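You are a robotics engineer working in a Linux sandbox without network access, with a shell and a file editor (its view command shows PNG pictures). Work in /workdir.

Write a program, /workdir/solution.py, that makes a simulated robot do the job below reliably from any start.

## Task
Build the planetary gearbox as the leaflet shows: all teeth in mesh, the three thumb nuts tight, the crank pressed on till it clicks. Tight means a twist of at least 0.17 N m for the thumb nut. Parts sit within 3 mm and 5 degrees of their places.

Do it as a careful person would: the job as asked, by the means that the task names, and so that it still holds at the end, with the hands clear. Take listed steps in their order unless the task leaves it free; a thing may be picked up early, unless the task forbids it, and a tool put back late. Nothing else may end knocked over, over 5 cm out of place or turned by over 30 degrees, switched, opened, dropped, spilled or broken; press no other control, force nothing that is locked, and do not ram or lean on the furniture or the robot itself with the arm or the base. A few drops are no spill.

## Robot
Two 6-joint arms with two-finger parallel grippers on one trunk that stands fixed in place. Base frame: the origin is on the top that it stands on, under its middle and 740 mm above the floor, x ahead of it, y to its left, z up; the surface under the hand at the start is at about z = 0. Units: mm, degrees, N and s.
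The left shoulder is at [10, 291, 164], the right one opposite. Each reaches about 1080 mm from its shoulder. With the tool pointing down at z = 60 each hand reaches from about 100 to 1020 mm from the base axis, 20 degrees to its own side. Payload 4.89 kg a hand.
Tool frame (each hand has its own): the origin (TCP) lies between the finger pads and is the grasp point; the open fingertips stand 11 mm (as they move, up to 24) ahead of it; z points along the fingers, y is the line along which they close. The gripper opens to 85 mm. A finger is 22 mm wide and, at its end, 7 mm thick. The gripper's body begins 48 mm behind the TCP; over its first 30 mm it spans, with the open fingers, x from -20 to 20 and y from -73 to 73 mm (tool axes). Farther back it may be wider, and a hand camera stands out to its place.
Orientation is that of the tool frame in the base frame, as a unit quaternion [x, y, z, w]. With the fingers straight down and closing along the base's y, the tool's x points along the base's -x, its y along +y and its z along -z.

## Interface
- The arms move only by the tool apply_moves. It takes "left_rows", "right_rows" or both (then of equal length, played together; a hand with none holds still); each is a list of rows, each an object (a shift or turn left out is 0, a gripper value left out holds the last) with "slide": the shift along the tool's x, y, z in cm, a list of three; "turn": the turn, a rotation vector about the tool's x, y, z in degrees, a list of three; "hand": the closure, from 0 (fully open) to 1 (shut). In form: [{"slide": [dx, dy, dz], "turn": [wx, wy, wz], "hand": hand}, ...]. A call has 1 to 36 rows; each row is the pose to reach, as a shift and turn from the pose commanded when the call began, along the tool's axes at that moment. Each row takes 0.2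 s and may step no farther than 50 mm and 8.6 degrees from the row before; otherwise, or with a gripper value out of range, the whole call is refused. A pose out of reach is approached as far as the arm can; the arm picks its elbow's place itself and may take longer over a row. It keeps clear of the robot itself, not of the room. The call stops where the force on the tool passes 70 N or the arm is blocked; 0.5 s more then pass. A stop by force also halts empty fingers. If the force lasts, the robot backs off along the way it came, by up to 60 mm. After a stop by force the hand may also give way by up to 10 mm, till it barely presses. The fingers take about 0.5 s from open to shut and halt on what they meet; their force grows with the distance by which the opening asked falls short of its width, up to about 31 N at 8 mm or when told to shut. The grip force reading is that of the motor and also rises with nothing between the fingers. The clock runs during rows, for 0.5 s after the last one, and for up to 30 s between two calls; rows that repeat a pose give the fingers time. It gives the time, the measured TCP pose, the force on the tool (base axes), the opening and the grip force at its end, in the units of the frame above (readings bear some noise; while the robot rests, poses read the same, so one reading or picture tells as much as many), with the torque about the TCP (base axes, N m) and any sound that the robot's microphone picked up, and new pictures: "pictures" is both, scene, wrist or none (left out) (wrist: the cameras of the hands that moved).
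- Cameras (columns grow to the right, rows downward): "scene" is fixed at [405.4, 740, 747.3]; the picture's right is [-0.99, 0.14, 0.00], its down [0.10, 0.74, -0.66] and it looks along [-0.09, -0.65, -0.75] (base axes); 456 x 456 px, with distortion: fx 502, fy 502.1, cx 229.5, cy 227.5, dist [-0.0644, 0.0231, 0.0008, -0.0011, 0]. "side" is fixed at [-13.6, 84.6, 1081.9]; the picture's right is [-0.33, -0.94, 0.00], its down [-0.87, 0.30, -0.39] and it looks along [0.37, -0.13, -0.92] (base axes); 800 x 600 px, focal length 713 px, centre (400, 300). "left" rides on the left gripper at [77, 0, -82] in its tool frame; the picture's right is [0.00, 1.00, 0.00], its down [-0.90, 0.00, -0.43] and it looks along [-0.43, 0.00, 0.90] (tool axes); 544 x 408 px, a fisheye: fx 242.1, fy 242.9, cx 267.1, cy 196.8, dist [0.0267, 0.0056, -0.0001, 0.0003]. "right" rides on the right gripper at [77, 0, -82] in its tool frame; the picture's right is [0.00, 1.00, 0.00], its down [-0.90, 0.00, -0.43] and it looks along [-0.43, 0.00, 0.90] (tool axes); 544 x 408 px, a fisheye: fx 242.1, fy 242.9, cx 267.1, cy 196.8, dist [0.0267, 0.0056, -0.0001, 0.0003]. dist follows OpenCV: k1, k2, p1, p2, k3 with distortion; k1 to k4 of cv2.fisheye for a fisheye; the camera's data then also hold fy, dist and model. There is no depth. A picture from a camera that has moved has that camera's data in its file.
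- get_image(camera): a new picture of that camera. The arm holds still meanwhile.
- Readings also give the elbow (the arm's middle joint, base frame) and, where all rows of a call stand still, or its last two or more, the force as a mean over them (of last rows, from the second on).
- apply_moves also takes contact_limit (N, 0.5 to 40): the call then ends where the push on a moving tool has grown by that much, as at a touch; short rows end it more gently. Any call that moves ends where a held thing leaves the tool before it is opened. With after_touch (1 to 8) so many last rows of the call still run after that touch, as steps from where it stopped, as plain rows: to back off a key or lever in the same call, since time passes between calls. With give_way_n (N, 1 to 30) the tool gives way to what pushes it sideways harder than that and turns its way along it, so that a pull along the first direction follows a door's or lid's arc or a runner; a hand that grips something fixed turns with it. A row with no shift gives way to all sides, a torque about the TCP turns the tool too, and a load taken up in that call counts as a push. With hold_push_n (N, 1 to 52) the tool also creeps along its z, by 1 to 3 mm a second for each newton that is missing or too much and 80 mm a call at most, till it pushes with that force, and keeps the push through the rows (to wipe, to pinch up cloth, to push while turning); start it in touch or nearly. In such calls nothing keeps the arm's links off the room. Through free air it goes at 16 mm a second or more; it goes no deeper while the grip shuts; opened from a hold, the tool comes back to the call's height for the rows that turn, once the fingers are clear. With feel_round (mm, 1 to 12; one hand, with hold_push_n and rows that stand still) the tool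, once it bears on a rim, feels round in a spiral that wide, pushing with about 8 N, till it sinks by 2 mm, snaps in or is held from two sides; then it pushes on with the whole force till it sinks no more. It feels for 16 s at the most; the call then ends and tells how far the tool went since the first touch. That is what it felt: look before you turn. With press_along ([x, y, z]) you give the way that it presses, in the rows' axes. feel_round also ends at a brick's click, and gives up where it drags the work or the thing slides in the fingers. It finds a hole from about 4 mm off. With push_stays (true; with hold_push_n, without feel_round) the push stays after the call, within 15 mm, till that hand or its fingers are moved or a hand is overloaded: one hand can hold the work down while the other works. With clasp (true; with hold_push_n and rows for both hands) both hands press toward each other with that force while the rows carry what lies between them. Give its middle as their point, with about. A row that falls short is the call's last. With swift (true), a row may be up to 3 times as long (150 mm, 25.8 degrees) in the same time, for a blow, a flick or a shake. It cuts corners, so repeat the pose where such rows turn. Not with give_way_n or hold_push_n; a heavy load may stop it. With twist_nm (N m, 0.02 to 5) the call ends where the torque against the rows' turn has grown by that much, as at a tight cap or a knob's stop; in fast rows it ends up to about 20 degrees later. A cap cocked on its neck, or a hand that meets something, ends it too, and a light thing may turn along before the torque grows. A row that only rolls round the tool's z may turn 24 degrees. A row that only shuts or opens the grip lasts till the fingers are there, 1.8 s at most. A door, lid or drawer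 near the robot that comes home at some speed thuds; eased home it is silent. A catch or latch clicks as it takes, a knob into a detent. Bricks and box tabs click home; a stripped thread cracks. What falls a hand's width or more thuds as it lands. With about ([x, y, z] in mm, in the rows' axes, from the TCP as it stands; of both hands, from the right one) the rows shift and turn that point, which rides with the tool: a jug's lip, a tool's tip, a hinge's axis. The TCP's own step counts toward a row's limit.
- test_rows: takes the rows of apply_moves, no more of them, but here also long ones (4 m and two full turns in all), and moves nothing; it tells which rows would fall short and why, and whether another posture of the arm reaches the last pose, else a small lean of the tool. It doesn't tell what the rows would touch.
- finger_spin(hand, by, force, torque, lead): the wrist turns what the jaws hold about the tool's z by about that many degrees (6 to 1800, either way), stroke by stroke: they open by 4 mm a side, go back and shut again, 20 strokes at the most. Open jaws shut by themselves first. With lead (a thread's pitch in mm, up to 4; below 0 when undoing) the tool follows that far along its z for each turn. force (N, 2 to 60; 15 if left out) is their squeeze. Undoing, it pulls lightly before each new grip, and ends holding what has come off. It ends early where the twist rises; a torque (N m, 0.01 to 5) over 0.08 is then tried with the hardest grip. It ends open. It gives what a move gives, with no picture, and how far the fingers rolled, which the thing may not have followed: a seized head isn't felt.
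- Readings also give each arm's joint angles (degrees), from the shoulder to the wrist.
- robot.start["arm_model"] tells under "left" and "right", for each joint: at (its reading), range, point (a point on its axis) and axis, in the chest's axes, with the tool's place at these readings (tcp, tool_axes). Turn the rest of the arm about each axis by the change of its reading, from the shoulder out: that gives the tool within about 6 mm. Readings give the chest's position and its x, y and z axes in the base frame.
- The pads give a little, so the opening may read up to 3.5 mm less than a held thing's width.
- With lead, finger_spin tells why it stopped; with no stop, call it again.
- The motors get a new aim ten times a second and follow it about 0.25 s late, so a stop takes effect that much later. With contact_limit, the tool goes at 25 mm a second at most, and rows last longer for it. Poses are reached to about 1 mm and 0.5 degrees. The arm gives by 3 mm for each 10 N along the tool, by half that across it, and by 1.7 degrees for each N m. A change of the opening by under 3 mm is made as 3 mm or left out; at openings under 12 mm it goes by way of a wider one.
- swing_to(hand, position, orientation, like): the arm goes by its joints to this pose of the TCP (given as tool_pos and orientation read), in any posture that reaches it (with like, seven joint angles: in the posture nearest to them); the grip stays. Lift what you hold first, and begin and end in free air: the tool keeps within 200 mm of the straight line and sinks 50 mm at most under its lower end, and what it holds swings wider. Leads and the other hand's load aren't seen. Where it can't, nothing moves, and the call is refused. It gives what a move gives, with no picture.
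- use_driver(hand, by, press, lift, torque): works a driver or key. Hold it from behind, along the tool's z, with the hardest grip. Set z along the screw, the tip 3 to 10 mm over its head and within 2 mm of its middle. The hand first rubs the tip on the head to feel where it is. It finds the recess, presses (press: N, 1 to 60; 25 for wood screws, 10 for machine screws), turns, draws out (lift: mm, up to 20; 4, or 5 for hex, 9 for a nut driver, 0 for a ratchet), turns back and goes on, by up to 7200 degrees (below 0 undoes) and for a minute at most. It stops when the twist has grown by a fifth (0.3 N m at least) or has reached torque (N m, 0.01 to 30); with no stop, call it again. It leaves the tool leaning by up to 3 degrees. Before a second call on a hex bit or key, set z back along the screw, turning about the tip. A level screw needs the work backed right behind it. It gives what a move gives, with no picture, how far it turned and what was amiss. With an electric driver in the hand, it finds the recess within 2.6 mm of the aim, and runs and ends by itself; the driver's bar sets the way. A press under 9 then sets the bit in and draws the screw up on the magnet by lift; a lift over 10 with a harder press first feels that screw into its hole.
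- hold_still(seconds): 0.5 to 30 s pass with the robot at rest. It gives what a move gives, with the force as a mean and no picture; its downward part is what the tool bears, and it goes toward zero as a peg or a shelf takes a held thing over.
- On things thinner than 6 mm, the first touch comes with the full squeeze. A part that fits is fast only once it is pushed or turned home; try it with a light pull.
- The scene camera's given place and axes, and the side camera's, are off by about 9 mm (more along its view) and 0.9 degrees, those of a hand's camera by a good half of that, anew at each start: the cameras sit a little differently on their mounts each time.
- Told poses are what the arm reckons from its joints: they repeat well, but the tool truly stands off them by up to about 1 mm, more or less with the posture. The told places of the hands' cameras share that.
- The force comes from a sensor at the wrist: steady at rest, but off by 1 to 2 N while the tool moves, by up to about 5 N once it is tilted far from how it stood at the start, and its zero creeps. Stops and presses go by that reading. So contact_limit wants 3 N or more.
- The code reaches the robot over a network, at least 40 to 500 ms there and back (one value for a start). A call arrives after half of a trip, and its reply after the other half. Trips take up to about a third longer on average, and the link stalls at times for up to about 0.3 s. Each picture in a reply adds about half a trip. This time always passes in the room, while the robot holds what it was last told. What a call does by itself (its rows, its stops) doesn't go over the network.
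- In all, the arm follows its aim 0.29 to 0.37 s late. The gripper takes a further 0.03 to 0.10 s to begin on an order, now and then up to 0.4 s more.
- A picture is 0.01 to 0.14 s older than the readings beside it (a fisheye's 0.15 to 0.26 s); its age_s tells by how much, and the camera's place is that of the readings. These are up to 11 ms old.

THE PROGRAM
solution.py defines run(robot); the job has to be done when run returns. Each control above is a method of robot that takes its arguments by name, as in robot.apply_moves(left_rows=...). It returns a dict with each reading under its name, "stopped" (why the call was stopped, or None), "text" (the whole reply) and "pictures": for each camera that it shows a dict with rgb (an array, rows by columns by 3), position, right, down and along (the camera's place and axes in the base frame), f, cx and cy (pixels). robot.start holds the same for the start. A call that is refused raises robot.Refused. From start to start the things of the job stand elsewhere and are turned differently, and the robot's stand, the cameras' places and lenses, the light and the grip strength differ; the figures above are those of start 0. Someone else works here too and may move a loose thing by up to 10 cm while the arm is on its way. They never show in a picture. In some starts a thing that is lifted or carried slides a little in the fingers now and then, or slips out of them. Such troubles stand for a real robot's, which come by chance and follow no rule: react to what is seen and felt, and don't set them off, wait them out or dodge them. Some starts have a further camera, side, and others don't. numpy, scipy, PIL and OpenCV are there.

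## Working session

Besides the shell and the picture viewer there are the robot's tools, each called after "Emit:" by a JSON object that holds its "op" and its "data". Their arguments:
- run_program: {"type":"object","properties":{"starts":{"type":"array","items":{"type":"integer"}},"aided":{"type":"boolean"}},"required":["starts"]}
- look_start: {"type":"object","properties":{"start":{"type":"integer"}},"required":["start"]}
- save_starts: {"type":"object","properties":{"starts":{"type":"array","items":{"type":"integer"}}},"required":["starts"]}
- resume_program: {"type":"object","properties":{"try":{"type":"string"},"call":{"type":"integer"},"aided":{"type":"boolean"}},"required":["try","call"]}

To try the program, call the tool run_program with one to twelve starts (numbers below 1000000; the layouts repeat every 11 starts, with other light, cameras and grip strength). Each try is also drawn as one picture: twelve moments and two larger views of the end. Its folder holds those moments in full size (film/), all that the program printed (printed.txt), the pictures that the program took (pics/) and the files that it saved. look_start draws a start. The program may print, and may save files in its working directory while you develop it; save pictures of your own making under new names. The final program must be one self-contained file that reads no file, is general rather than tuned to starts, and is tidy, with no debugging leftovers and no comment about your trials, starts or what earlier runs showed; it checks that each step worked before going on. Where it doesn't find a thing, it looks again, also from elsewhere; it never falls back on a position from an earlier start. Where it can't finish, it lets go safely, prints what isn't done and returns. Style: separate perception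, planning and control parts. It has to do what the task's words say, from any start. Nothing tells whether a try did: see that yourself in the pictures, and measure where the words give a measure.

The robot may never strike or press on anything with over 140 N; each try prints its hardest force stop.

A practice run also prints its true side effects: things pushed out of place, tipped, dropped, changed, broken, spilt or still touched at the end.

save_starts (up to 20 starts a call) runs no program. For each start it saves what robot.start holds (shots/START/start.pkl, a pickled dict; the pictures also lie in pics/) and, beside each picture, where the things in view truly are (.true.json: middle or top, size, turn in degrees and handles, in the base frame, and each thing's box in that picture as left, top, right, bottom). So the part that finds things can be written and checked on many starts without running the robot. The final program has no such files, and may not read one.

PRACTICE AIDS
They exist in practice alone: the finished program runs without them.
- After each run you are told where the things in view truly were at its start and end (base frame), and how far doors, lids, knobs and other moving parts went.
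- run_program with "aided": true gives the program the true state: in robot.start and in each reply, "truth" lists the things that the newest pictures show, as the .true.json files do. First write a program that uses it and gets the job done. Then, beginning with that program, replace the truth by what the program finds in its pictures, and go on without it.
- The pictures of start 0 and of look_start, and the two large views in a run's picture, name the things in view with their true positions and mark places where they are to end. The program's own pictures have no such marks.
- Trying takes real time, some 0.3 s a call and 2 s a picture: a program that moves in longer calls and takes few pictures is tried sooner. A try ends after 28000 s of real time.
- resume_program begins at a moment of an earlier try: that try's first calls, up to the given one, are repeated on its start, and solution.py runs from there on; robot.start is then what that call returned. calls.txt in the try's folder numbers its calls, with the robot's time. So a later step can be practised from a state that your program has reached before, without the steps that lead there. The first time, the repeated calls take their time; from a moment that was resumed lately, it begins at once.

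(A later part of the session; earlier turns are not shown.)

```bash
cd /workdir && cat dev/src/e_control.py dev/src/f_job.py
```

```text
# ======================================================================================================
# Control
# ======================================================================================================

class Setback(Exception):
    """A step did not go as planned; it may be tried again."""


class Slip(Setback):
    """The part has left the fingers."""


class Arm:
    """One arm with its gripper, camera and wrist sensor."""
    MOST_ROWS = 36

    def __init__(self, robot, hand):
        self.robot, self.hand = robot, hand
        self.chain = Chain(robot.start['arm_model'][hand], np.array(robot.start['chest position']))
        self._read(robot.start)
        self.aim = self.tool        # the pose last commanded, from which the rows of a call count
        self.mount = Mount(inverse(self.tool) @ camera_pose(self._picture()))

    def _read(self, reply):
        self.tool = pose(reply[self.hand + '_tool_pos'])
        self.tool[:3, :3] = Rotation.from_quat(reply[self.hand + '_orientation']).as_matrix()
        self.force = np.array(reply[self.hand + '_contact_force'], float)
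        self.torque = np.array(reply[self.hand + '_wrist_torque'], float)
        self.opening = reply[self.hand + '_grip_width']
        self.joints = np.delete(reply[self.hand + '_joint angles'], 2)

    def _picture(self):
        return self.robot.get_image(camera=self.hand)['pictures'][self.hand]

    def _rows(self, poses, **extras):
        rows, turn = [], np.zeros(3)
        for target in poses:
            step = inverse(self.aim) @ target
            turn = continued(turn_of(step), turn)
            rows.append(dict(slide=(step[:3, 3] / 10).tolist(), turn=turn.tolist(), **extras))
        return {self.hand + '_rows': rows}

    def reaches(self, path):
        """Whether the robot finds the whole path within reach and clear of itself."""
        spaced = path[::-1][::len(path) // self.MOST_ROWS + 1][::-1]
        return 'fall short' not in self.robot.test_rows(**self._rows(spaced))['text']

    def follow(self, path, closure=None, **options):
        """Moves through the poses. Returns whether the arm got to the end without being stopped."""
        extras = {} if closure is None else {'hand': float(np.clip(closure, 0.0, 1.0))}
        for first in range(0, len(path), self.MOST_ROWS):
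            poses = path[first:first + self.MOST_ROWS]
            self.reply = self.robot.apply_moves(**self._rows(poses, **extras), **options)
            self._read(self.reply)
            if self.reply['stopped'] or 'out of reach' in self.reply['text']:
                self._halt(poses)
                return False
            self.aim = poses[-1]
        return True

    def _halt(self, poses):
        """Notes the pose that stays commanded after a call has ended early."""
        if "row's line" in self.reply['text']:
            self.aim = nearest_on_path([self.aim, *poses], self.tool)
        else:
            self.aim = self.tool
        if 'left the tool' in self.reply['text']:
            raise Slip(f'a part slipped out of the {self.hand} hand')

    def travel(self, path, opening=None):
        """Moves through free air and comes to rest."""
        if not self.follow(path + path[-1:] * 2, None if opening is None else 1.0 - opening / 85.0):
            raise Setback(f'the {self.hand} arm was stopped on its way')
        if np.linalg.norm((self.tool - self.aim)[:3, 3]) > 1.2:
            self.aim = shifted(self.aim, (self.tool - self.aim)[:3, 3])

    def rise(self, height, step=12.0):
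        self.travel(line(self.aim, shifted(self.aim, height * UP), step))

    def feel(self, goal, limit, step):
        """Moves straight toward the goal till the push grows by `limit`. Returns whether it got there."""
        return self.follow(line(self.aim, goal, step), contact_limit=limit)

    def set_opening(self, opening):
        self.follow([self.aim], 1.0 - opening / 85.0)

    def shut(self):
        self.follow([self.aim], 1.0)

    def look(self, screens):
        return View(self._picture(), self.mount, self.tool, self.opening, screens)


# ======================================================================================================
# The job
# ======================================================================================================

STEPS = (RING, CARRIER, PLANET, PLANET, PLANET, SUN, SPACER, SPACER, SPACER, BRIDGE, NUT, NUT, NUT, CRANK)
SURVEY_HEIGHT = 330.0       # with the fingertips over the leaflet's top
SURVEY_STOPS = ((520, 330), (540, 90), (280, 90), (300, 330), (360, 540))
ENTRY_HEIGHTS = {RING: 58.0, CARRIER: 40.0, PLANET: 38.0, SUN: 40.0, SPACER: 58.0, BRIDGE: 59.0, NUT: 58.0, CRANK: 70.0}


class Job:
    def __init__(self, robot):
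        self.arms = {hand: Arm(robot, hand) for hand in HANDS}
        self.scene = None
        self.held = None        # the part in a hand
        self.load = None        # the same part in that tool's frame

    # ---- Moving and looking --------------------------------------------------------------------------

    def other(self, arm):
        return next(other for other in self.arms.values() if other is not arm)

    @staticmethod
    def parking(arm):
        return tool_down((480.0, 520.0 * arm.chain.side, SURVEY_HEIGHT))

    @staticmethod
    def links(arm, tool):
        joints = arm.chain.joints(tool)
        return np.vstack([*arm.chain.balls(arm.joints if joints is None else joints), beads(tool, (0, 0, -30), (0, 0, -90), 85)])

    def room(self, arm, without=None, other_parked=False):
        other = self.other(arm)
        things = [thing for thing in self.scene.things() if thing is not without and thing is not self.held]
        return Room(arm.chain, things, self.scene.leaflet, self.links(other, self.parking(other) if other_parked else other.aim))

    def go(self, arm, goal, opening=None):
        """Takes the hand to the goal by a clear path."""
        widest = max(arm.opening, opening or 0.0)
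        for path in itertools.islice(self.room(arm).routes(arm.aim, goal, widest, self.load), 8):
            if arm.reaches(path):
                return arm.travel(path, opening)
        raise Setback(f'the {arm.hand} arm has no clear path')

    def use(self, hand):
        """Parks the other arm and returns this one."""
        arm = self.arms[hand]
        other = self.other(arm)
        if flat_distance(other.aim[:3, 3], self.parking(other)[:3, 3]) > 20.0:
            self.go(other, self.parking(other))
        return arm

    def look(self, arm):
        return arm.look(np.vstack([arm.chain.balls(arm.joints)[0], self.links(self.other(arm), self.other(arm).aim)]))

    def look_at(self, arm, point, yaw, distance, slant=5.0):
        for tool in itertools.islice(self.room(arm).viewpoints(point, yaw, distance, arm.opening, self.load, slant), 6):
            try:
                self.go(arm, tool)
                return self.look(arm)
            except Setback:
                continue
        raise Setback(f'the {arm.hand} camera has no view of the place')

    # ---- Taking stock --------------------------------------------------------------------------------

    def survey(self):
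        """Pictures of the whole table, taken from above everything."""
        views = []
        for arm in self.arms.values():
            arm.travel(line(arm.aim, at_height(arm.aim, SURVEY_HEIGHT)))
        for arm in self.arms.values():
            arm.travel(sweep(arm.chain, arm.aim, self.parking(arm)), 85.0)
        for arm in self.arms.values():
            for x, y in SURVEY_STOPS:
                arm.travel(sweep(arm.chain, arm.aim, tool_down((x, y * arm.chain.side, SURVEY_HEIGHT))))
                views.append(self.look(arm))
            arm.travel(sweep(arm.chain, arm.aim, self.parking(arm)))
        return views

    def take_stock(self):
        """Finds the leaflet, the base and the parts, and calibrates both cameras on the base."""
        views = self.survey()
        self.scene = Scene(locate_leaflet(views).pose)
        self.scene.base = upright(*self.scene.find(BASE, views)[0][0].place[:2])
        for hand in HANDS:
            arm, close = self.use(hand), []
            for yaw, aside, distance, slant in ((0, 0, 260, 0), (60, 35, 200, 10), (120, -35, 200, 0),
                                                (0, 0, 180, 15), (-60, -35, 200, 10), (-120, 35, 200, 0)):
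                close.append(self.look_at(arm, self.scene.base[:3, 3] + aside * heading(yaw + 90.0), yaw, distance, slant))
            align(arm.mount, close)
            plate = calibrate(arm.mount, close, self.scene.base)
            studs = locate_studs(plate.pose, close)
            self.scene.base = studs.pose
            note('calib', hand, arm.mount.told[:3, 3], arm.mount.offset, plate.support, arm.mount.correction[:3, 3], turn_of(arm.mount.correction), show(studs.pose), studs.support)
        self.scene.leaflet = leaflet_balls(locate_leaflet(views).pose)
        self.scene.update(views)

    # ---- Picking -------------------------------------------------------------------------------------

    def plan(self, part):
        """How to mount the part, or else how to put it where it can be taken for mounting."""
        rooms = {hand: self.room(arm, part, True) for hand, arm in self.arms.items()}
        tools = {hand: arm.aim for hand, arm in self.arms.items()}
        plan = plan_step(part, self.scene, rooms, tools)
        if plan is None:
            raise Setback(f'there is no way to grip the {part.kind.name}')
        note('plan', part.kind.name, plan.hand, plan.mounts, 'part', show(part.pose), 'pick yaw', round(tool_yaw(part.pose @ plan.grip.tool)), 'tilt', round(180 - tilt_of(part.pose @ plan.grip.tool)), 'goal', show(plan.goal), 'tilt', round(180 - tilt_of(plan.goal @ plan.grip.tool)))
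        return plan

    def inspect(self, part):
        """Looks at the part from above, turned as the hand will take it. Returns the plan and the view."""
        plan = self.plan(part)
        for _ in range(3):
            arm, yaw = self.use(plan.hand), tool_yaw(part.pose @ plan.grip.tool)
            view = self.look_at(arm, part.centre, yaw, 190.0 if part.kind in (RING, BRIDGE) else 165.0)
            fit = locate(part.kind, part.centre, [view], usual_poses(part.kind), 15.0)
            note('top fit', show(fit.pose), round(fit.support, 2), fit.count)
            if fit.support < 0.5:
                raise Setback(f'the {part.kind.name} is not where it was')
            part.pose = fit.pose
            plan = self.plan(part)
            if plan.hand == arm.hand and abs(wrap(tool_yaw(part.pose @ plan.grip.tool) - yaw)) < 35.0:
                break
        return plan, view

    def pick(self, part):
        plan, view = self.inspect(part)
        arm, grip = self.use(plan.hand), plan.grip
        self.go(arm, shifted(part.pose @ grip.tool, HOVER * UP), grip.opening)
        close = self.look(arm)
        fit = refine([part.kind], part.pose, [view, close], (3, 3, 0.8, 0.01, 0.01, 3))
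        note('both fit', show(fit.pose), round(fit.support, 2), fit.count)
        part.pose = at_height(fit.pose, 0.0) if tilt_of(fit.pose) < 10 else fit.pose
        if not arm.feel(part.pose @ grip.tool, 6.0, 4.0):
            arm.rise(HOVER)
            raise Setback(f'the fingers met something beside the {part.kind.name}')
        arm.shut()
        view = self.look(arm)
        in_tool = inverse(view.tool) @ part.pose
        note('gripped', arm.opening, grip.width, 'part off', (in_tool - inverse(grip.tool))[:3, 3], turn_of(in_tool @ grip.tool))
        in_tool = shifted(in_tool, (0.0, -(in_tool @ grip.tool)[1, 3], 0.0))
        self.held, self.load = part, Thing(part.kind, in_tool)
        self.check_load(view)
        arm.rise(HOVER)
        self.check_load(self.look(arm))
        return arm, plan

    def check_load(self, view):
        expected = self.load.pose
        for spread in ((2, 2, 0.2, 0.01, 0.01, 3), (2, 2, 2, 3, 3, 3)):
            fit = refine([self.load.kind], view.tool @ expected, [view], spread, self.scene.gearbox())
            note('in hand', (inverse(view.tool) @ fit.pose - expected)[:3, 3], turn_of(inverse(view.tool) @ fit.pose @ inverse(expected)), round(fit.support, 2), fit.count)

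    def put_down(self, arm, plan):
        goal = plan.goal @ inverse(self.load.pose)
        self.go(arm, shifted(goal, HOVER * UP))
        arm.feel(shifted(goal, 4.0 * UP), 6.0, 4.0) and arm.feel(shifted(goal, -1.0 * UP), 3.0, 0.6)
        self.release(arm, plan.grip.opening, plan.goal)

    def release(self, arm, opening, place):
        arm.set_opening(opening)
        self.held.pose, self.held, self.load = place, None, None
        arm.rise(max(HOVER, 110.0 - arm.aim[2, 3]))

    # ---- Mounting ------------------------------------------------------------------------------------

    def measure_gearbox(self, views):
        scene = self.scene
        held = [Thing(self.load.kind, view.tool @ self.load.pose) for view in views if self.load]

        def fitted(kinds, start, shift, turn, reaches):
            others = [part for part in scene.mounted() if part.kind not in kinds] + held
            fit = refine(kinds, start, views, (shift, shift, 0.5, 0.01, 0.01, turn), others, reaches)
            note('   ', kinds[0].name, show(fit.pose), round(fit.support, 2), fit.count, 'moved', (fit.pose - start)[:3, 3])
            fit.pose = upright(*fit.pose[:2, 3], start[2, 3], yaw_of(fit.pose))
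            return fit

        rings = scene.mounted(RING)
        if rings:
            fit = fitted([RING], rings[0].pose, 10.0, 5.0, (10, 5, 3, 2))
            scene.move_base(fit.pose @ inverse(rings[0].pose) @ scene.base)
        if not scene.mounted(SPACER):
            fit = fitted([BASE, STUDS], scene.base, 10.0, 3.0, (4, 3, 2) if rings else (10, 5, 3, 2))
            scene.base = fit.pose
        for part in scene.mounted(CARRIER) + scene.mounted(SUN):
            fit = fitted([part.kind], part.pose, 1.0, 4.0, (4, 3, 2))
            if fit.support > 0.5 and fit.count > 40:
                part.pose = fit.pose

    def insert(self, arm, plan):
        kind = self.load.kind
        sight = at_height(plan.goal, max(20.0, plan.goal[2, 3]))[:3, 3]
        top = self.look_at(arm, sight, tool_yaw(plan.goal @ plan.grip.tool), 165.0)
        self.measure_gearbox([top])
        seat = min(seats(kind, self.scene), key=lambda seat: abs(wrap(yaw_of(seat) - yaw_of(plan.goal))))
        tool = seat @ inverse(self.load.pose)
        self.go(arm, shifted(tool, (82.0 - seat[2, 3]) * UP))
        view = self.look(arm)
        self.check_load(view)
        self.measure_gearbox([top, view])
        seat = min(seats(kind, self.scene), key=lambda seat: abs(wrap(yaw_of(seat) - yaw_of(plan.goal))))
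        tool = seat @ inverse(self.load.pose)
        arm.feel(shifted(tool, (ENTRY_HEIGHTS[kind] + 3.0 - seat[2, 3]) * UP), 5.0, 4.0)
        note('hover error', (arm.tool - tool)[:3, 3], turn_of(arm.tool @ inverse(tool)))
        arm.feel(shifted(tool, -3.0 * UP), 5.0, 1.0)
        short = arm.tool[2, 3] - tool[2, 3]
        note('short by', short, 'at', short + seat[2, 3], (arm.tool - tool)[:3, 3], arm.force)
        if kind in (NUT, CRANK):
            note(checkpoint(self))
            raise Setback('stop here')
        if short > 2.0:
            arm.follow([arm.aim] * 3, hold_push_n=8.0, feel_round=2.0)
            arm.aim = arm.tool
            note('after feel', arm.tool[2, 3] - tool[2, 3], (arm.tool - tool)[:3, 3], turn_of(arm.tool @ inverse(tool)), arm.force)
            arm.feel(at_height(arm.aim, tool[2, 3] - 3.0), 5.0, 1.0)
            short = arm.tool[2, 3] - tool[2, 3]
            note('short by', short, 'at', short + seat[2, 3], (arm.tool - tool)[:3, 3], arm.force)
        if short > 2.0:
            raise Setback('not seated')
        self.held.mounted = True
        self.release(arm, plan.grip.width + 7.0, seat)

    def mount(self, kind):
        for _ in range(3):
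            part = min(self.scene.loose(kind), key=lambda part: flat_distance(part.centre, self.scene.base[:3, 3]))
            arm, plan = self.pick(part)
            if plan.mounts:
                return self.insert(arm, plan)
            self.put_down(arm, plan)

    def run(self):
        self.take_stock()
        for kind in STEPS:
            note('=====', kind.name, checkpoint(self))
            self.mount(kind)


def run(robot):
    Job(robot).run()
```

```bash
cd /workdir && cat dev/tail.py dev/build.py dev/tr.sh dev/load.py; cat dev/x/nut5.py dev/x/crank2.py dev/x/crank3.py
```

```text
# ---------------- DEV ONLY ----------------
import pickle as _pk, time as _time, traceback as _tb, os as _os
np.set_printoptions(suppress=True, precision=2, linewidth=170)
def show(T): return f'{T[:3,3].round(2)} yaw {yaw_of(T):.2f} tilt {tilt_of(T):.2f}'
def _pack(r):
    r = dict(r)
    if r.get('pictures'):
        r['pictures'] = {k: {**p, 'rgb': cv2.imencode('.png', np.asarray(p['rgb']), [cv2.IMWRITE_PNG_COMPRESSION, 1])[1]} for k, p in r['pictures'].items()}
    return r
class _Recorder:
    def __init__(s, robot):
        s._r = robot; s.start = robot.start; s.Refused = robot.Refused; s.log = []; s.trace = open('trace.txt', 'w')
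    def __getattr__(s, name):
        if name.startswith('_'): raise AttributeError(name)
        def call(**kw):
            try:
                r = getattr(s._r, name)(**kw)
            except s.Refused as e:
                s.log.append((name, kw, {'refused': str(e)})); print(len(s.log), name, 'REFUSED', e, file=s.trace); raise
            s.log.append((name, kw, _pack(r)))
            h = kw.get('hand') or kw.get('camera') or ('left' if 'left_rows' in kw else 'right')
            opts = {k: (len(v) if k.endswith('_rows') else v) for k, v in kw.items()}
            line_ = f'{len(s.log)} {name} {opts}'
            if h + '_tool_pos' in r and name != 'test_rows':
                line_ += f" t={r['clock']} p={r[h+'_tool_pos']} F={r[h+'_contact_force']} M={r[h+'_wrist_torque']} w={r[h+'_grip_width']} g={r[h+'_gripper_force']}"
            notes = [l for l in r.get('text', '').split('\n') if l and l != r.get('stopped') and 'joints allow' not in l and not l.startswith(('left_', 'right_', 'clock', 'chest'))]
            print(line_, ('STOP ' + str(r['stopped'])) if r.get('stopped') else '', ' | '.join(notes)[:400] if name != 'get_image' else '', file=s.trace, flush=True)
            return r
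        return call
_REC = None
def note(*a):
    if _REC is not None and hasattr(_REC, 'trace'): print('   #', *a, file=_REC.trace, flush=True)
    else: print('   #', *a)
_main = run
def run(robot):
    global _REC
    _REC = _Recorder(robot); t0 = _time.time()
    try:
        _main(_REC)
    except Exception:
        print(_tb.format_exc()); note(_tb.format_exc())
    finally:
        _pk.dump((_pack(robot.start), _REC.log), open('rec.pkl', 'wb'))
        print('calls', len(_REC.log), 'real', round(_time.time() - t0), 'cpu', round(_time.process_time()))
def checkpoint(job):
    n = len(getattr(_REC, 'log', [])) + _OFFSET
    d = dict(leaflet=job.scene.leaflet, base=job.scene.base, parts=[(p.kind.name, p.pose, p.mounted) for p in job.scene.parts],
             arms={h: {k: v for k, v in vars(a).items() if k not in ('robot', 'reply', 'chain', 'mount')} for h, a in job.arms.items()},
             mounts={h: (a.mount.told, a.mount.offset, a.mount.correction) for h, a in job.arms.items()}, n=n, held=None if job.held is None else (job.scene.parts.index(job.held), job.load.pose), start=_pack(_START or _REC.start))
    if hasattr(_REC, 'trace'): _pk.dump(d, open(f'ck{n}.pkl', 'wb'))
    return f'checkpoint {n}'
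_OFFSET = 0; _START = None
def restore(robot, path):
    global _OFFSET, _START
    d = _pk.load(open(path, 'rb')); _OFFSET = d['n']; _START = {**d['start'], 'pictures': {}}
    job = Job.__new__(Job); job.arms = {}; job.held = job.load = None
    for h in HANDS:
        a = job.arms[h] = Arm.__new__(Arm); vars(a).update(d['arms'][h]); a.robot = robot; a.mount = Mount(*d['mounts'][h])
        a.chain = Chain(d['start']['arm_model'][h], np.array(d['start']['chest position']))
    job.scene = Scene(np.eye(4)); job.scene.leaflet = d['leaflet']; job.scene.base = d['base']
    job.scene.parts = [Thing(next(k for k in LOOSE_KINDS if k.name == n), p, m) for n, p, m in d['parts']]
    if d.get('held'): job.held = job.scene.parts[d['held'][0]]; job.load = Thing(job.held.kind, d['held'][1])
    return job
"""build.py [final | experiment.py]: concatenates src (+ experiment + dev tail) into solution.py"""
import sys,glob,re
src=''.join(open(f).read() for f in sorted(glob.glob('/workdir/dev/src/*.py')))
if sys.argv[1:]==['final']:
    src=''.join(l for l in src.splitlines(True) if not re.match(r'\s*note\(',l))
else:
    for f in sys.argv[1:]: src+='\n\n'+open(f).read()
    src+=open('/workdir/dev/tail.py').read()
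compile(src,'solution.py','exec')
open('/workdir/solution.py','w').write(src); print(len(src.splitlines()),'lines')
#!/bin/bash
# tr.sh RUN [from] [to]: compact trace
f=$(ls -d /workdir/runs/$1*|head -1)/trace.txt
grep -v "test_rows.*every row" $f | awk -v a=${2:-0} -v b=${3:-99999} '{ if ($1 ~ /^[0-9]+$/) n=$1; if (n>=a && n<=b) print }' | sed "s/apply_moves //; s/'//g; s/_rows//; s/get_image {camera: /pic /; s/contact_limit/cl/" | sed -E "s/ ?(left|right) joints allow a turn about the tools z of: \[[^]]*\]//g; s/the force on the tool changed by as much as was asked; the commanded pose now lies on the rows line, as far along as the tool got/TOUCH/; s/stopped in row/row/" | cut -c1-${W:-230}
import glob,pickle,sys,time
_src=''.join(open(f).read() for f in sorted(glob.glob('/workdir/dev/src/*.py')))
open('/tmp/_all.py','w').write(_src)
exec(compile(_src,'/tmp/_all.py','exec'))
import vis
np.set_printoptions(suppress=True,precision=2,linewidth=170)
def overlay(view,things,size=300,pad=14,others=(),reach=2):
    es=[visible_edges(t,view,others,t.kind.creases) for t in things]
    uv=np.vstack([e[1] for e in es]); cr=np.concatenate([e[3] for e in es])
    if not len(uv): return np.zeros((10,10,3),np.uint8)
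    lo=np.maximum(uv.min(0).astype(int)-pad,0); hi=uv.max(0).astype(int)+pad
    sc=size/max(hi-lo)
    rgb=np.clip(view.image*170*(0.6+0.4*view.free[...,None]),0,255).astype(np.uint8)
    im=cv2.resize(rgb[lo[1]:hi[1],lo[0]:hi[0]],None,fx=sc,fy=sc,interpolation=cv2.INTER_CUBIC)
    for p,c in zip((uv-lo+.5)*sc-.5,cr):
        x,y=np.round(p).astype(int)
        if 0<=y<im.shape[0] and 0<=x<im.shape[1]: im[max(y-1,0):y+1,max(x-1,0):x+1]=(255,0,255) if c else (0,255,0)
    return im
def show(T): return f'{T[:3,3].round(2)} yaw {yaw_of(T):.2f} tilt {tilt_of(T):.2f}'
def unpack(r):
    r=dict(r)
    if r.get('pictures'): r['pictures']={k:{**p,'rgb':cv2.imdecode(p['rgb'],1)} for k,p in r['pictures'].items()}
    return r
def load_rec(name):
    s,log=pickle.load(open(glob.glob(f'/workdir/runs/{name}*/rec.pkl')[0] if '_' not in name else f'/workdir/runs/{name}/rec.pkl','rb')); return unpack(s),log
def tool_of(r,h):
    t=pose(r[h+'_tool_pos']); t[:3,:3]=Rotation.from_quat(r[h+'_orientation']).as_matrix(); return t
def ck_views(name,ck):
    d=pickle.load(open(ck,'rb')); M={h:Mount(*d['mounts'][h]) for h in HANDS}; s,log=load_rec(name); last=s; out={}
    for i,(n,kw,r) in enumerate(log,1):
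        if n=='get_image':
            h=kw['camera']; out[i]=(lambda r=r,h=h,last=last: View(unpack(r)['pictures'][h],M[h],tool_of(last,h),last[h+'_grip_width'],np.zeros((0,4))))
        elif 'left_tool_pos' in r: last=r
    return out,d
def rec_views(name):
    """{call number: (hand, View)}"""
    s,log=load_rec(name); M={}; last=s; out={}
    for i,(n,kw,r) in enumerate(log,1):
        if n=='get_image':
            h=kw['camera']; p=unpack(r)['pictures'][h]
            if h not in M:
                T=pose(s[h+'_tool_pos']); T[:3,:3]=Rotation.from_quat(s[h+'_orientation']).as_matrix(); M[h]=Mount(inverse(T)@camera_pose(p))
            else: out[i]=(h,View(p,M[h],tool_of(last,h),last[h+'_grip_width'],np.zeros((0,4))))
        elif 'left_tool_pos' in r: last=r
    return out,M
def note(*a): print('   #',*a)
def rgb(view): return np.clip(view.image*170*(0.6+0.4*view.free[...,None]),0,255).astype(np.uint8)
K={k.name:k for k in LOOSE_KINDS}
def zoom(v,p,w,n=400,gain=150):
    c=v.project(np.array(p,float)); h=w*v.pixels_per_mm(np.array(p,float))/2
    M=np.array([[2*h/n,0,c[0]-h],[0,2*h/n,c[1]-h]])
    return cv2.warpAffine(np.clip(v.image*gain,0,255).astype(np.uint8),M,(n,n),flags=cv2.INTER_CUBIC|cv2.WARP_INVERSE_MAP)
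def run(robot):
    job=restore(robot,'/workdir/runs/011_start0/ck363.pkl'); sc=job.scene
    arm=job.arms['left']; arm._read(robot.start); arm.aim=arm.tool
    def spin(a,step): return [arm.aim@pose(turn=(0,0,x)) for x in np.arange(step,a+step/100,step)]
    def truth():
        r=robot.get_image(camera='left'); T=r['truth']; T=T['things'] if isinstance(T,dict) else T
        b=[t for t in T if t['name']=='gearbox base']; n=[t for t in T if t['name']=='thumb nut' and t['centre'][2]>40]
        note('tool',round(tool_yaw(arm.tool),1),'base',[t['yaw'] for t in b],'nut',[(t['yaw'],t['centre'][2]) for t in n], round(_time.time()%1000))
    truth()
    arm.follow([shifted(p,(0,0,1.0)) for p in spin(-168,-24)])
    for tw in (.1,.15,.2,.25,.3,.35,.45):
        arm.shut(); truth()
        arm.follow(spin(24,2),twist_nm=tw); truth()
        arm.set_opening(31)
    r=robot.finger_spin(hand='left',by=120,lead=1.0,force=40,torque=0.4); arm._read(r); truth()
def run(robot):
    job=restore(robot,'/workdir/runs/017_start0/ck374.pkl'); sc=job.scene
    arm=job.arms['right']
    for f in (8,15,22):
        arm.follow([arm.aim]*8,hold_push_n=f); arm.aim=arm.tool
        note(f,arm.tool[2,3]-94.2+68.16,{k:v for k,v in arm.reply.items() if not k.startswith(('left','right_j','right_e','chest','text'))})
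        job.check_load(job.look(arm))
    arm.set_opening(34); arm.rise(45)
    job.held=job.load=None
    for yaw in (0,120):
        v=job.look_at(arm,np.array([271,-40,65.]),yaw,130,slant=29)
        f=refine([CRANK],upright(271,-40,62,30),[v],(2,2,5,1,1,5)); note(show(f.pose),f.support)
def run(robot):
    job=restore(robot,'/workdir/runs/017_start0/ck374.pkl'); sc=job.scene
    arm=job.arms['right']; arm._read(robot.start); arm.aim=arm.tool
    job.held=job.load=None
    arm.shut()
    arm.feel(shifted(arm.aim,-40*UP),4.0,1.5); note('top',arm.tool[2,3]-24.1)
    for f in (15,22,28,34,42):
        arm.follow([arm.aim]*8,hold_push_n=f); arm.aim=arm.tool
        note(f,arm.tool[2,3]-24.1,{k:v for k,v in arm.reply.items() if not k.startswith(('left','right','chest','text'))})
    arm.rise(45)
    v=job.look_at(arm,np.array([271,-40,65.]),120,130,slant=29)
    f=refine([CRANK],upright(271,-40,62,30),[v],(2,2,5,1,1,5)); note(show(f.pose),f.support)
```

```bash
cd /workdir && ls runs/009_start6 runs/010_start0 | head -60; W=330 dev/tr.sh 009 | tail -40
```

```text
runs/009_start6:
calls.txt
film
film.png
pics
printed.txt
rec.pkl
solution.py
trace.txt

runs/010_start0:
calls.txt
ck128.pkl
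ck149.pkl
ck172.pkl
ck195.pkl
ck216.pkl
ck256.pkl
ck294.pkl
ck315.pkl
ck338.pkl
ck359.pkl
ck66.pkl
ck90.pkl
film
film.png
pics
printed.txt
rec.pkl
solution.py
trace.txt
53 {left: 6} t=246.5 p=[489.8, 404.2, 53.4] F=[0.1, 0.1, 0.5] M=[-0.02, 0.0, 0.02] w=0.0 g=34.9 
54 {left: 30, cl: 3.0} t=250.8 p=[489.8, 404.2, 48.3] F=[0.1, 0.5, 0.4] M=[-0.06, 0.01, 0.01] w=0.0 g=35.0 STOP row 17 (left hand): TOUCH | stopped in row 17 (left hand): the force on the tool changed by as much as was asked; the commanded pose now lies on the rows line, as far along as the tool got
55 hold_still {seconds: 0.6} t=252.3 p=[479.5, -519.7, 329.7] F=[-0.2, 0.1, -0.4] M=[-0.05, -0.02, 0.04] w=85.3 g=0.1  
56 {left: 7} t=254.7 p=[489.5, 404.7, 108.5] F=[-0.2, 0.6, -0.3] M=[-0.09, -0.02, 0.01] w=0.0 g=34.8 
58 {left: 3} t=256.8 p=[489.5, 426.5, 100.3] F=[0.0, -0.4, 0.1] M=[0.06, -0.02, 0.02] w=0.0 g=34.3 
59 {left: 6} t=259.1 p=[489.2, 425.9, 42.1] F=[-1.1, 0.6, 5.0] M=[-0.12, 0.03, 0.02] w=0.0 g=34.8 
60 {left: 33, cl: 3.0} t=260.9 p=[489.2, 425.8, 42.2] F=[0.2, 0.6, 0.9] M=[-0.05, -0.01, 0.03] w=0.0 g=34.9 STOP row 4 (left hand): TOUCH | stopped in row 4 (left hand): the force on the tool changed by as much as was asked; the commanded pose now lies on the rows line, as far along as the tool got
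61 hold_still {seconds: 0.6} t=262.4 p=[479.5, -519.7, 329.7] F=[0.0, 0.5, -0.5] M=[-0.1, 0.01, 0.04] w=85.3 g=0.1  
62 {left: 7} t=264.8 p=[489.0, 426.8, 102.3] F=[-0.5, 0.3, -0.3] M=[-0.03, -0.05, 0.01] w=0.0 g=34.5 
64 {left: 3} t=266.9 p=[489.7, 446.2, 99.9] F=[-0.2, -0.1, -0.3] M=[0.0, -0.02, 0.01] w=0.0 g=34.5 
65 {left: 7} t=269.3 p=[489.5, 446.3, 28.6] F=[-0.2, 0.1, 0.5] M=[-0.01, -0.02, 0.02] w=0.0 g=34.2 
66 {left: 30, cl: 3.0} t=273.7 p=[489.4, 446.4, 24.2] F=[0.1, 0.2, 0.6] M=[-0.03, 0.0, 0.03] w=0.0 g=34.4 STOP row 17 (left hand): TOUCH | stopped in row 17 (left hand): the force on the tool changed by as much as was asked; the commanded pose now lies on the rows line, as far along as the tool got
67 hold_still {seconds: 0.6} t=275.1 p=[479.5, -519.7, 329.7] F=[0.0, 0.0, -0.3] M=[-0.03, 0.01, 0.03] w=85.3 g=0.0  
68 {left: 7} t=277.7 p=[489.3, 446.0, 84.3] F=[0.3, 0.6, -0.7] M=[-0.08, 0.06, 0.0] w=0.0 g=34.4 
70 {left: 10} t=281.2 p=[481.0, 520.1, 330.2] F=[0.2, -0.1, -0.6] M=[0.01, 0.03, 0.0] w=0.0 g=34.2 
72 {right: 11} t=284.9 p=[364.1, -360.5, 100.0] F=[0.2, -0.9, 0.0] M=[0.12, 0.04, 0.01] w=0.0 g=34.7 
73 {right: 6} t=287.1 p=[364.0, -360.6, 42.5] F=[0.1, -0.8, 0.4] M=[0.09, 0.02, 0.03] w=0.0 g=34.7 
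74 {right: 30, cl: 3.0} t=291.3 p=[364.0, -360.4, 37.9] F=[0.4, -0.3, 0.4] M=[0.02, 0.07, 0.02] w=0.0 g=33.2 STOP row 17 (right hand): TOUCH | stopped in row 17 (right hand): the force on the tool changed by as much as was asked; the commanded pose now lies on the rows line, as far along as the tool got
75 hold_still {seconds: 0.6} t=292.8 p=[364.0, -360.4, 37.9] F=[0.4, -0.6, 0.2] M=[0.09, 0.08, 0.02] w=0.0 g=33.0  
76 {right: 8} t=295.5 p=[364.0, -360.6, 97.6] F=[-0.1, -0.4, -0.7] M=[0.04, 0.0, 0.02] w=0.0 g=34.4 
78 {right: 4} t=297.7 p=[330.2, -331.1, 99.7] F=[0.5, -0.4, -0.4] M=[0.02, 0.08, 0.05] w=0.0 g=34.7 
79 {right: 7} t=300.1 p=[330.7, -331.2, 34.8] F=[-0.2, -0.6, 0.3] M=[0.04, -0.02, 0.03] w=0.0 g=34.7 
80 {right: 30, cl: 3.0} t=305.0 p=[330.6, -331.2, 28.5] F=[0.1, -0.4, -0.1] M=[0.03, 0.02, 0.02] w=0.0 g=33.0 STOP row 20 (right hand): TOUCH | stopped in row 20 (right hand): the force on the tool changed by as much as was asked; the commanded pose now lies on the rows line, as far along as the tool got
81 hold_still {seconds: 0.6} t=306.4 p=[330.6, -331.2, 28.5] F=[0.0, -0.5, -0.3] M=[0.06, 0.01, 0.02] w=0.0 g=32.9  
82 {right: 7} t=308.9 p=[330.1, -331.1, 88.5] F=[0.4, -0.2, -0.3] M=[0.0, 0.07, 0.01] w=0.0 g=34.6 
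84 {right: 4} t=311.2 p=[374.2, -311.1, 100.0] F=[-0.5, -0.5, -0.2] M=[0.03, -0.06, 0.01] w=0.0 g=34.3 
85 {right: 7} t=313.6 p=[374.1, -311.8, 29.5] F=[-0.1, -0.1, 0.4] M=[-0.01, 0.02, 0.02] w=0.0 g=34.6 
86 {right: 30, cl: 3.0} t=317.8 p=[374.3, -311.8, 23.7] F=[-0.1, -0.1, 1.0] M=[-0.02, -0.01, 0.02] w=0.0 g=34.5 STOP row 17 (right hand): TOUCH | stopped in row 17 (right hand): the force on the tool changed by as much as was asked; the commanded pose now lies on the rows line, as far along as the tool got
87 hold_still {seconds: 0.6} t=319.3 p=[374.3, -311.8, 23.7] F=[-0.1, -0.3, 0.6] M=[0.0, 0.01, 0.02] w=0.0 g=34.9  
88 {right: 7} t=321.8 p=[374.2, -311.8, 83.9] F=[0.0, 0.3, -0.7] M=[-0.07, -0.02, 0.02] w=0.0 g=34.5 
90 {right: 16} t=326.7 p=[291.0, 48.3, 99.8] F=[0.1, -0.8, -0.4] M=[0.09, 0.02, 0.03] w=0.0 g=35.1 
91 {right: 7} t=329.1 p=[291.6, 47.6, 38.1] F=[0.1, -0.2, 0.4] M=[-0.01, 0.04, 0.01] w=0.0 g=34.0 
92 {right: 30, cl: 3.0} t=333.0 p=[291.7, 48.4, 33.7] F=[0.0, -0.4, 0.8] M=[0.02, 0.0, 0.01] w=0.0 g=32.8 STOP row 15 (right hand): TOUCH | stopped in row 15 (right hand): the force on the tool changed by as much as was asked; the commanded pose now lies on the rows line, as far along as the tool got
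93 hold_still {seconds: 0.6} t=334.4 p=[291.6, 48.4, 33.7] F=[-0.3, -0.4, 0.5] M=[0.0, -0.01, 0.01] w=0.0 g=32.4  
94 {right: 7} t=337.0 p=[291.4, 48.2, 93.3] F=[-0.3, -0.5, -0.4] M=[0.04, -0.05, 0.02] w=0.0 g=34.5 
96 {right: 5} t=339.6 p=[380.1, -0.0, 100.1] F=[-0.6, 0.2, -0.1] M=[-0.06, -0.07, 0.03] w=0.0 g=34.8 
97 {right: 7} t=342.1 p=[379.9, 0.2, 29.3] F=[-0.4, -0.5, 0.2] M=[0.04, -0.02, 0.01] w=0.0 g=34.9 
98 {right: 30, cl: 3.0} t=346.2 p=[380.0, 0.2, 24.0] F=[0.0, 0.1, 0.8] M=[-0.05, -0.02, 0.03] w=0.0 g=34.2 STOP row 16 (right hand): TOUCH | stopped in row 16 (right hand): the force on the tool changed by as much as was asked; the commanded pose now lies on the rows line, as far along as the tool got
99 hold_still {seconds: 0.6} t=347.7 p=[380.0, 0.2, 24.0] F=[-0.3, 0.1, 0.4] M=[-0.07, -0.04, 0.03] w=0.0 g=34.8  
100 {right: 7} t=350.2 p=[379.8, 0.1, 83.7] F=[-0.3, -0.6, -0.4] M=[0.05, -0.03, 0.01] w=0.0 g=35.1 
```

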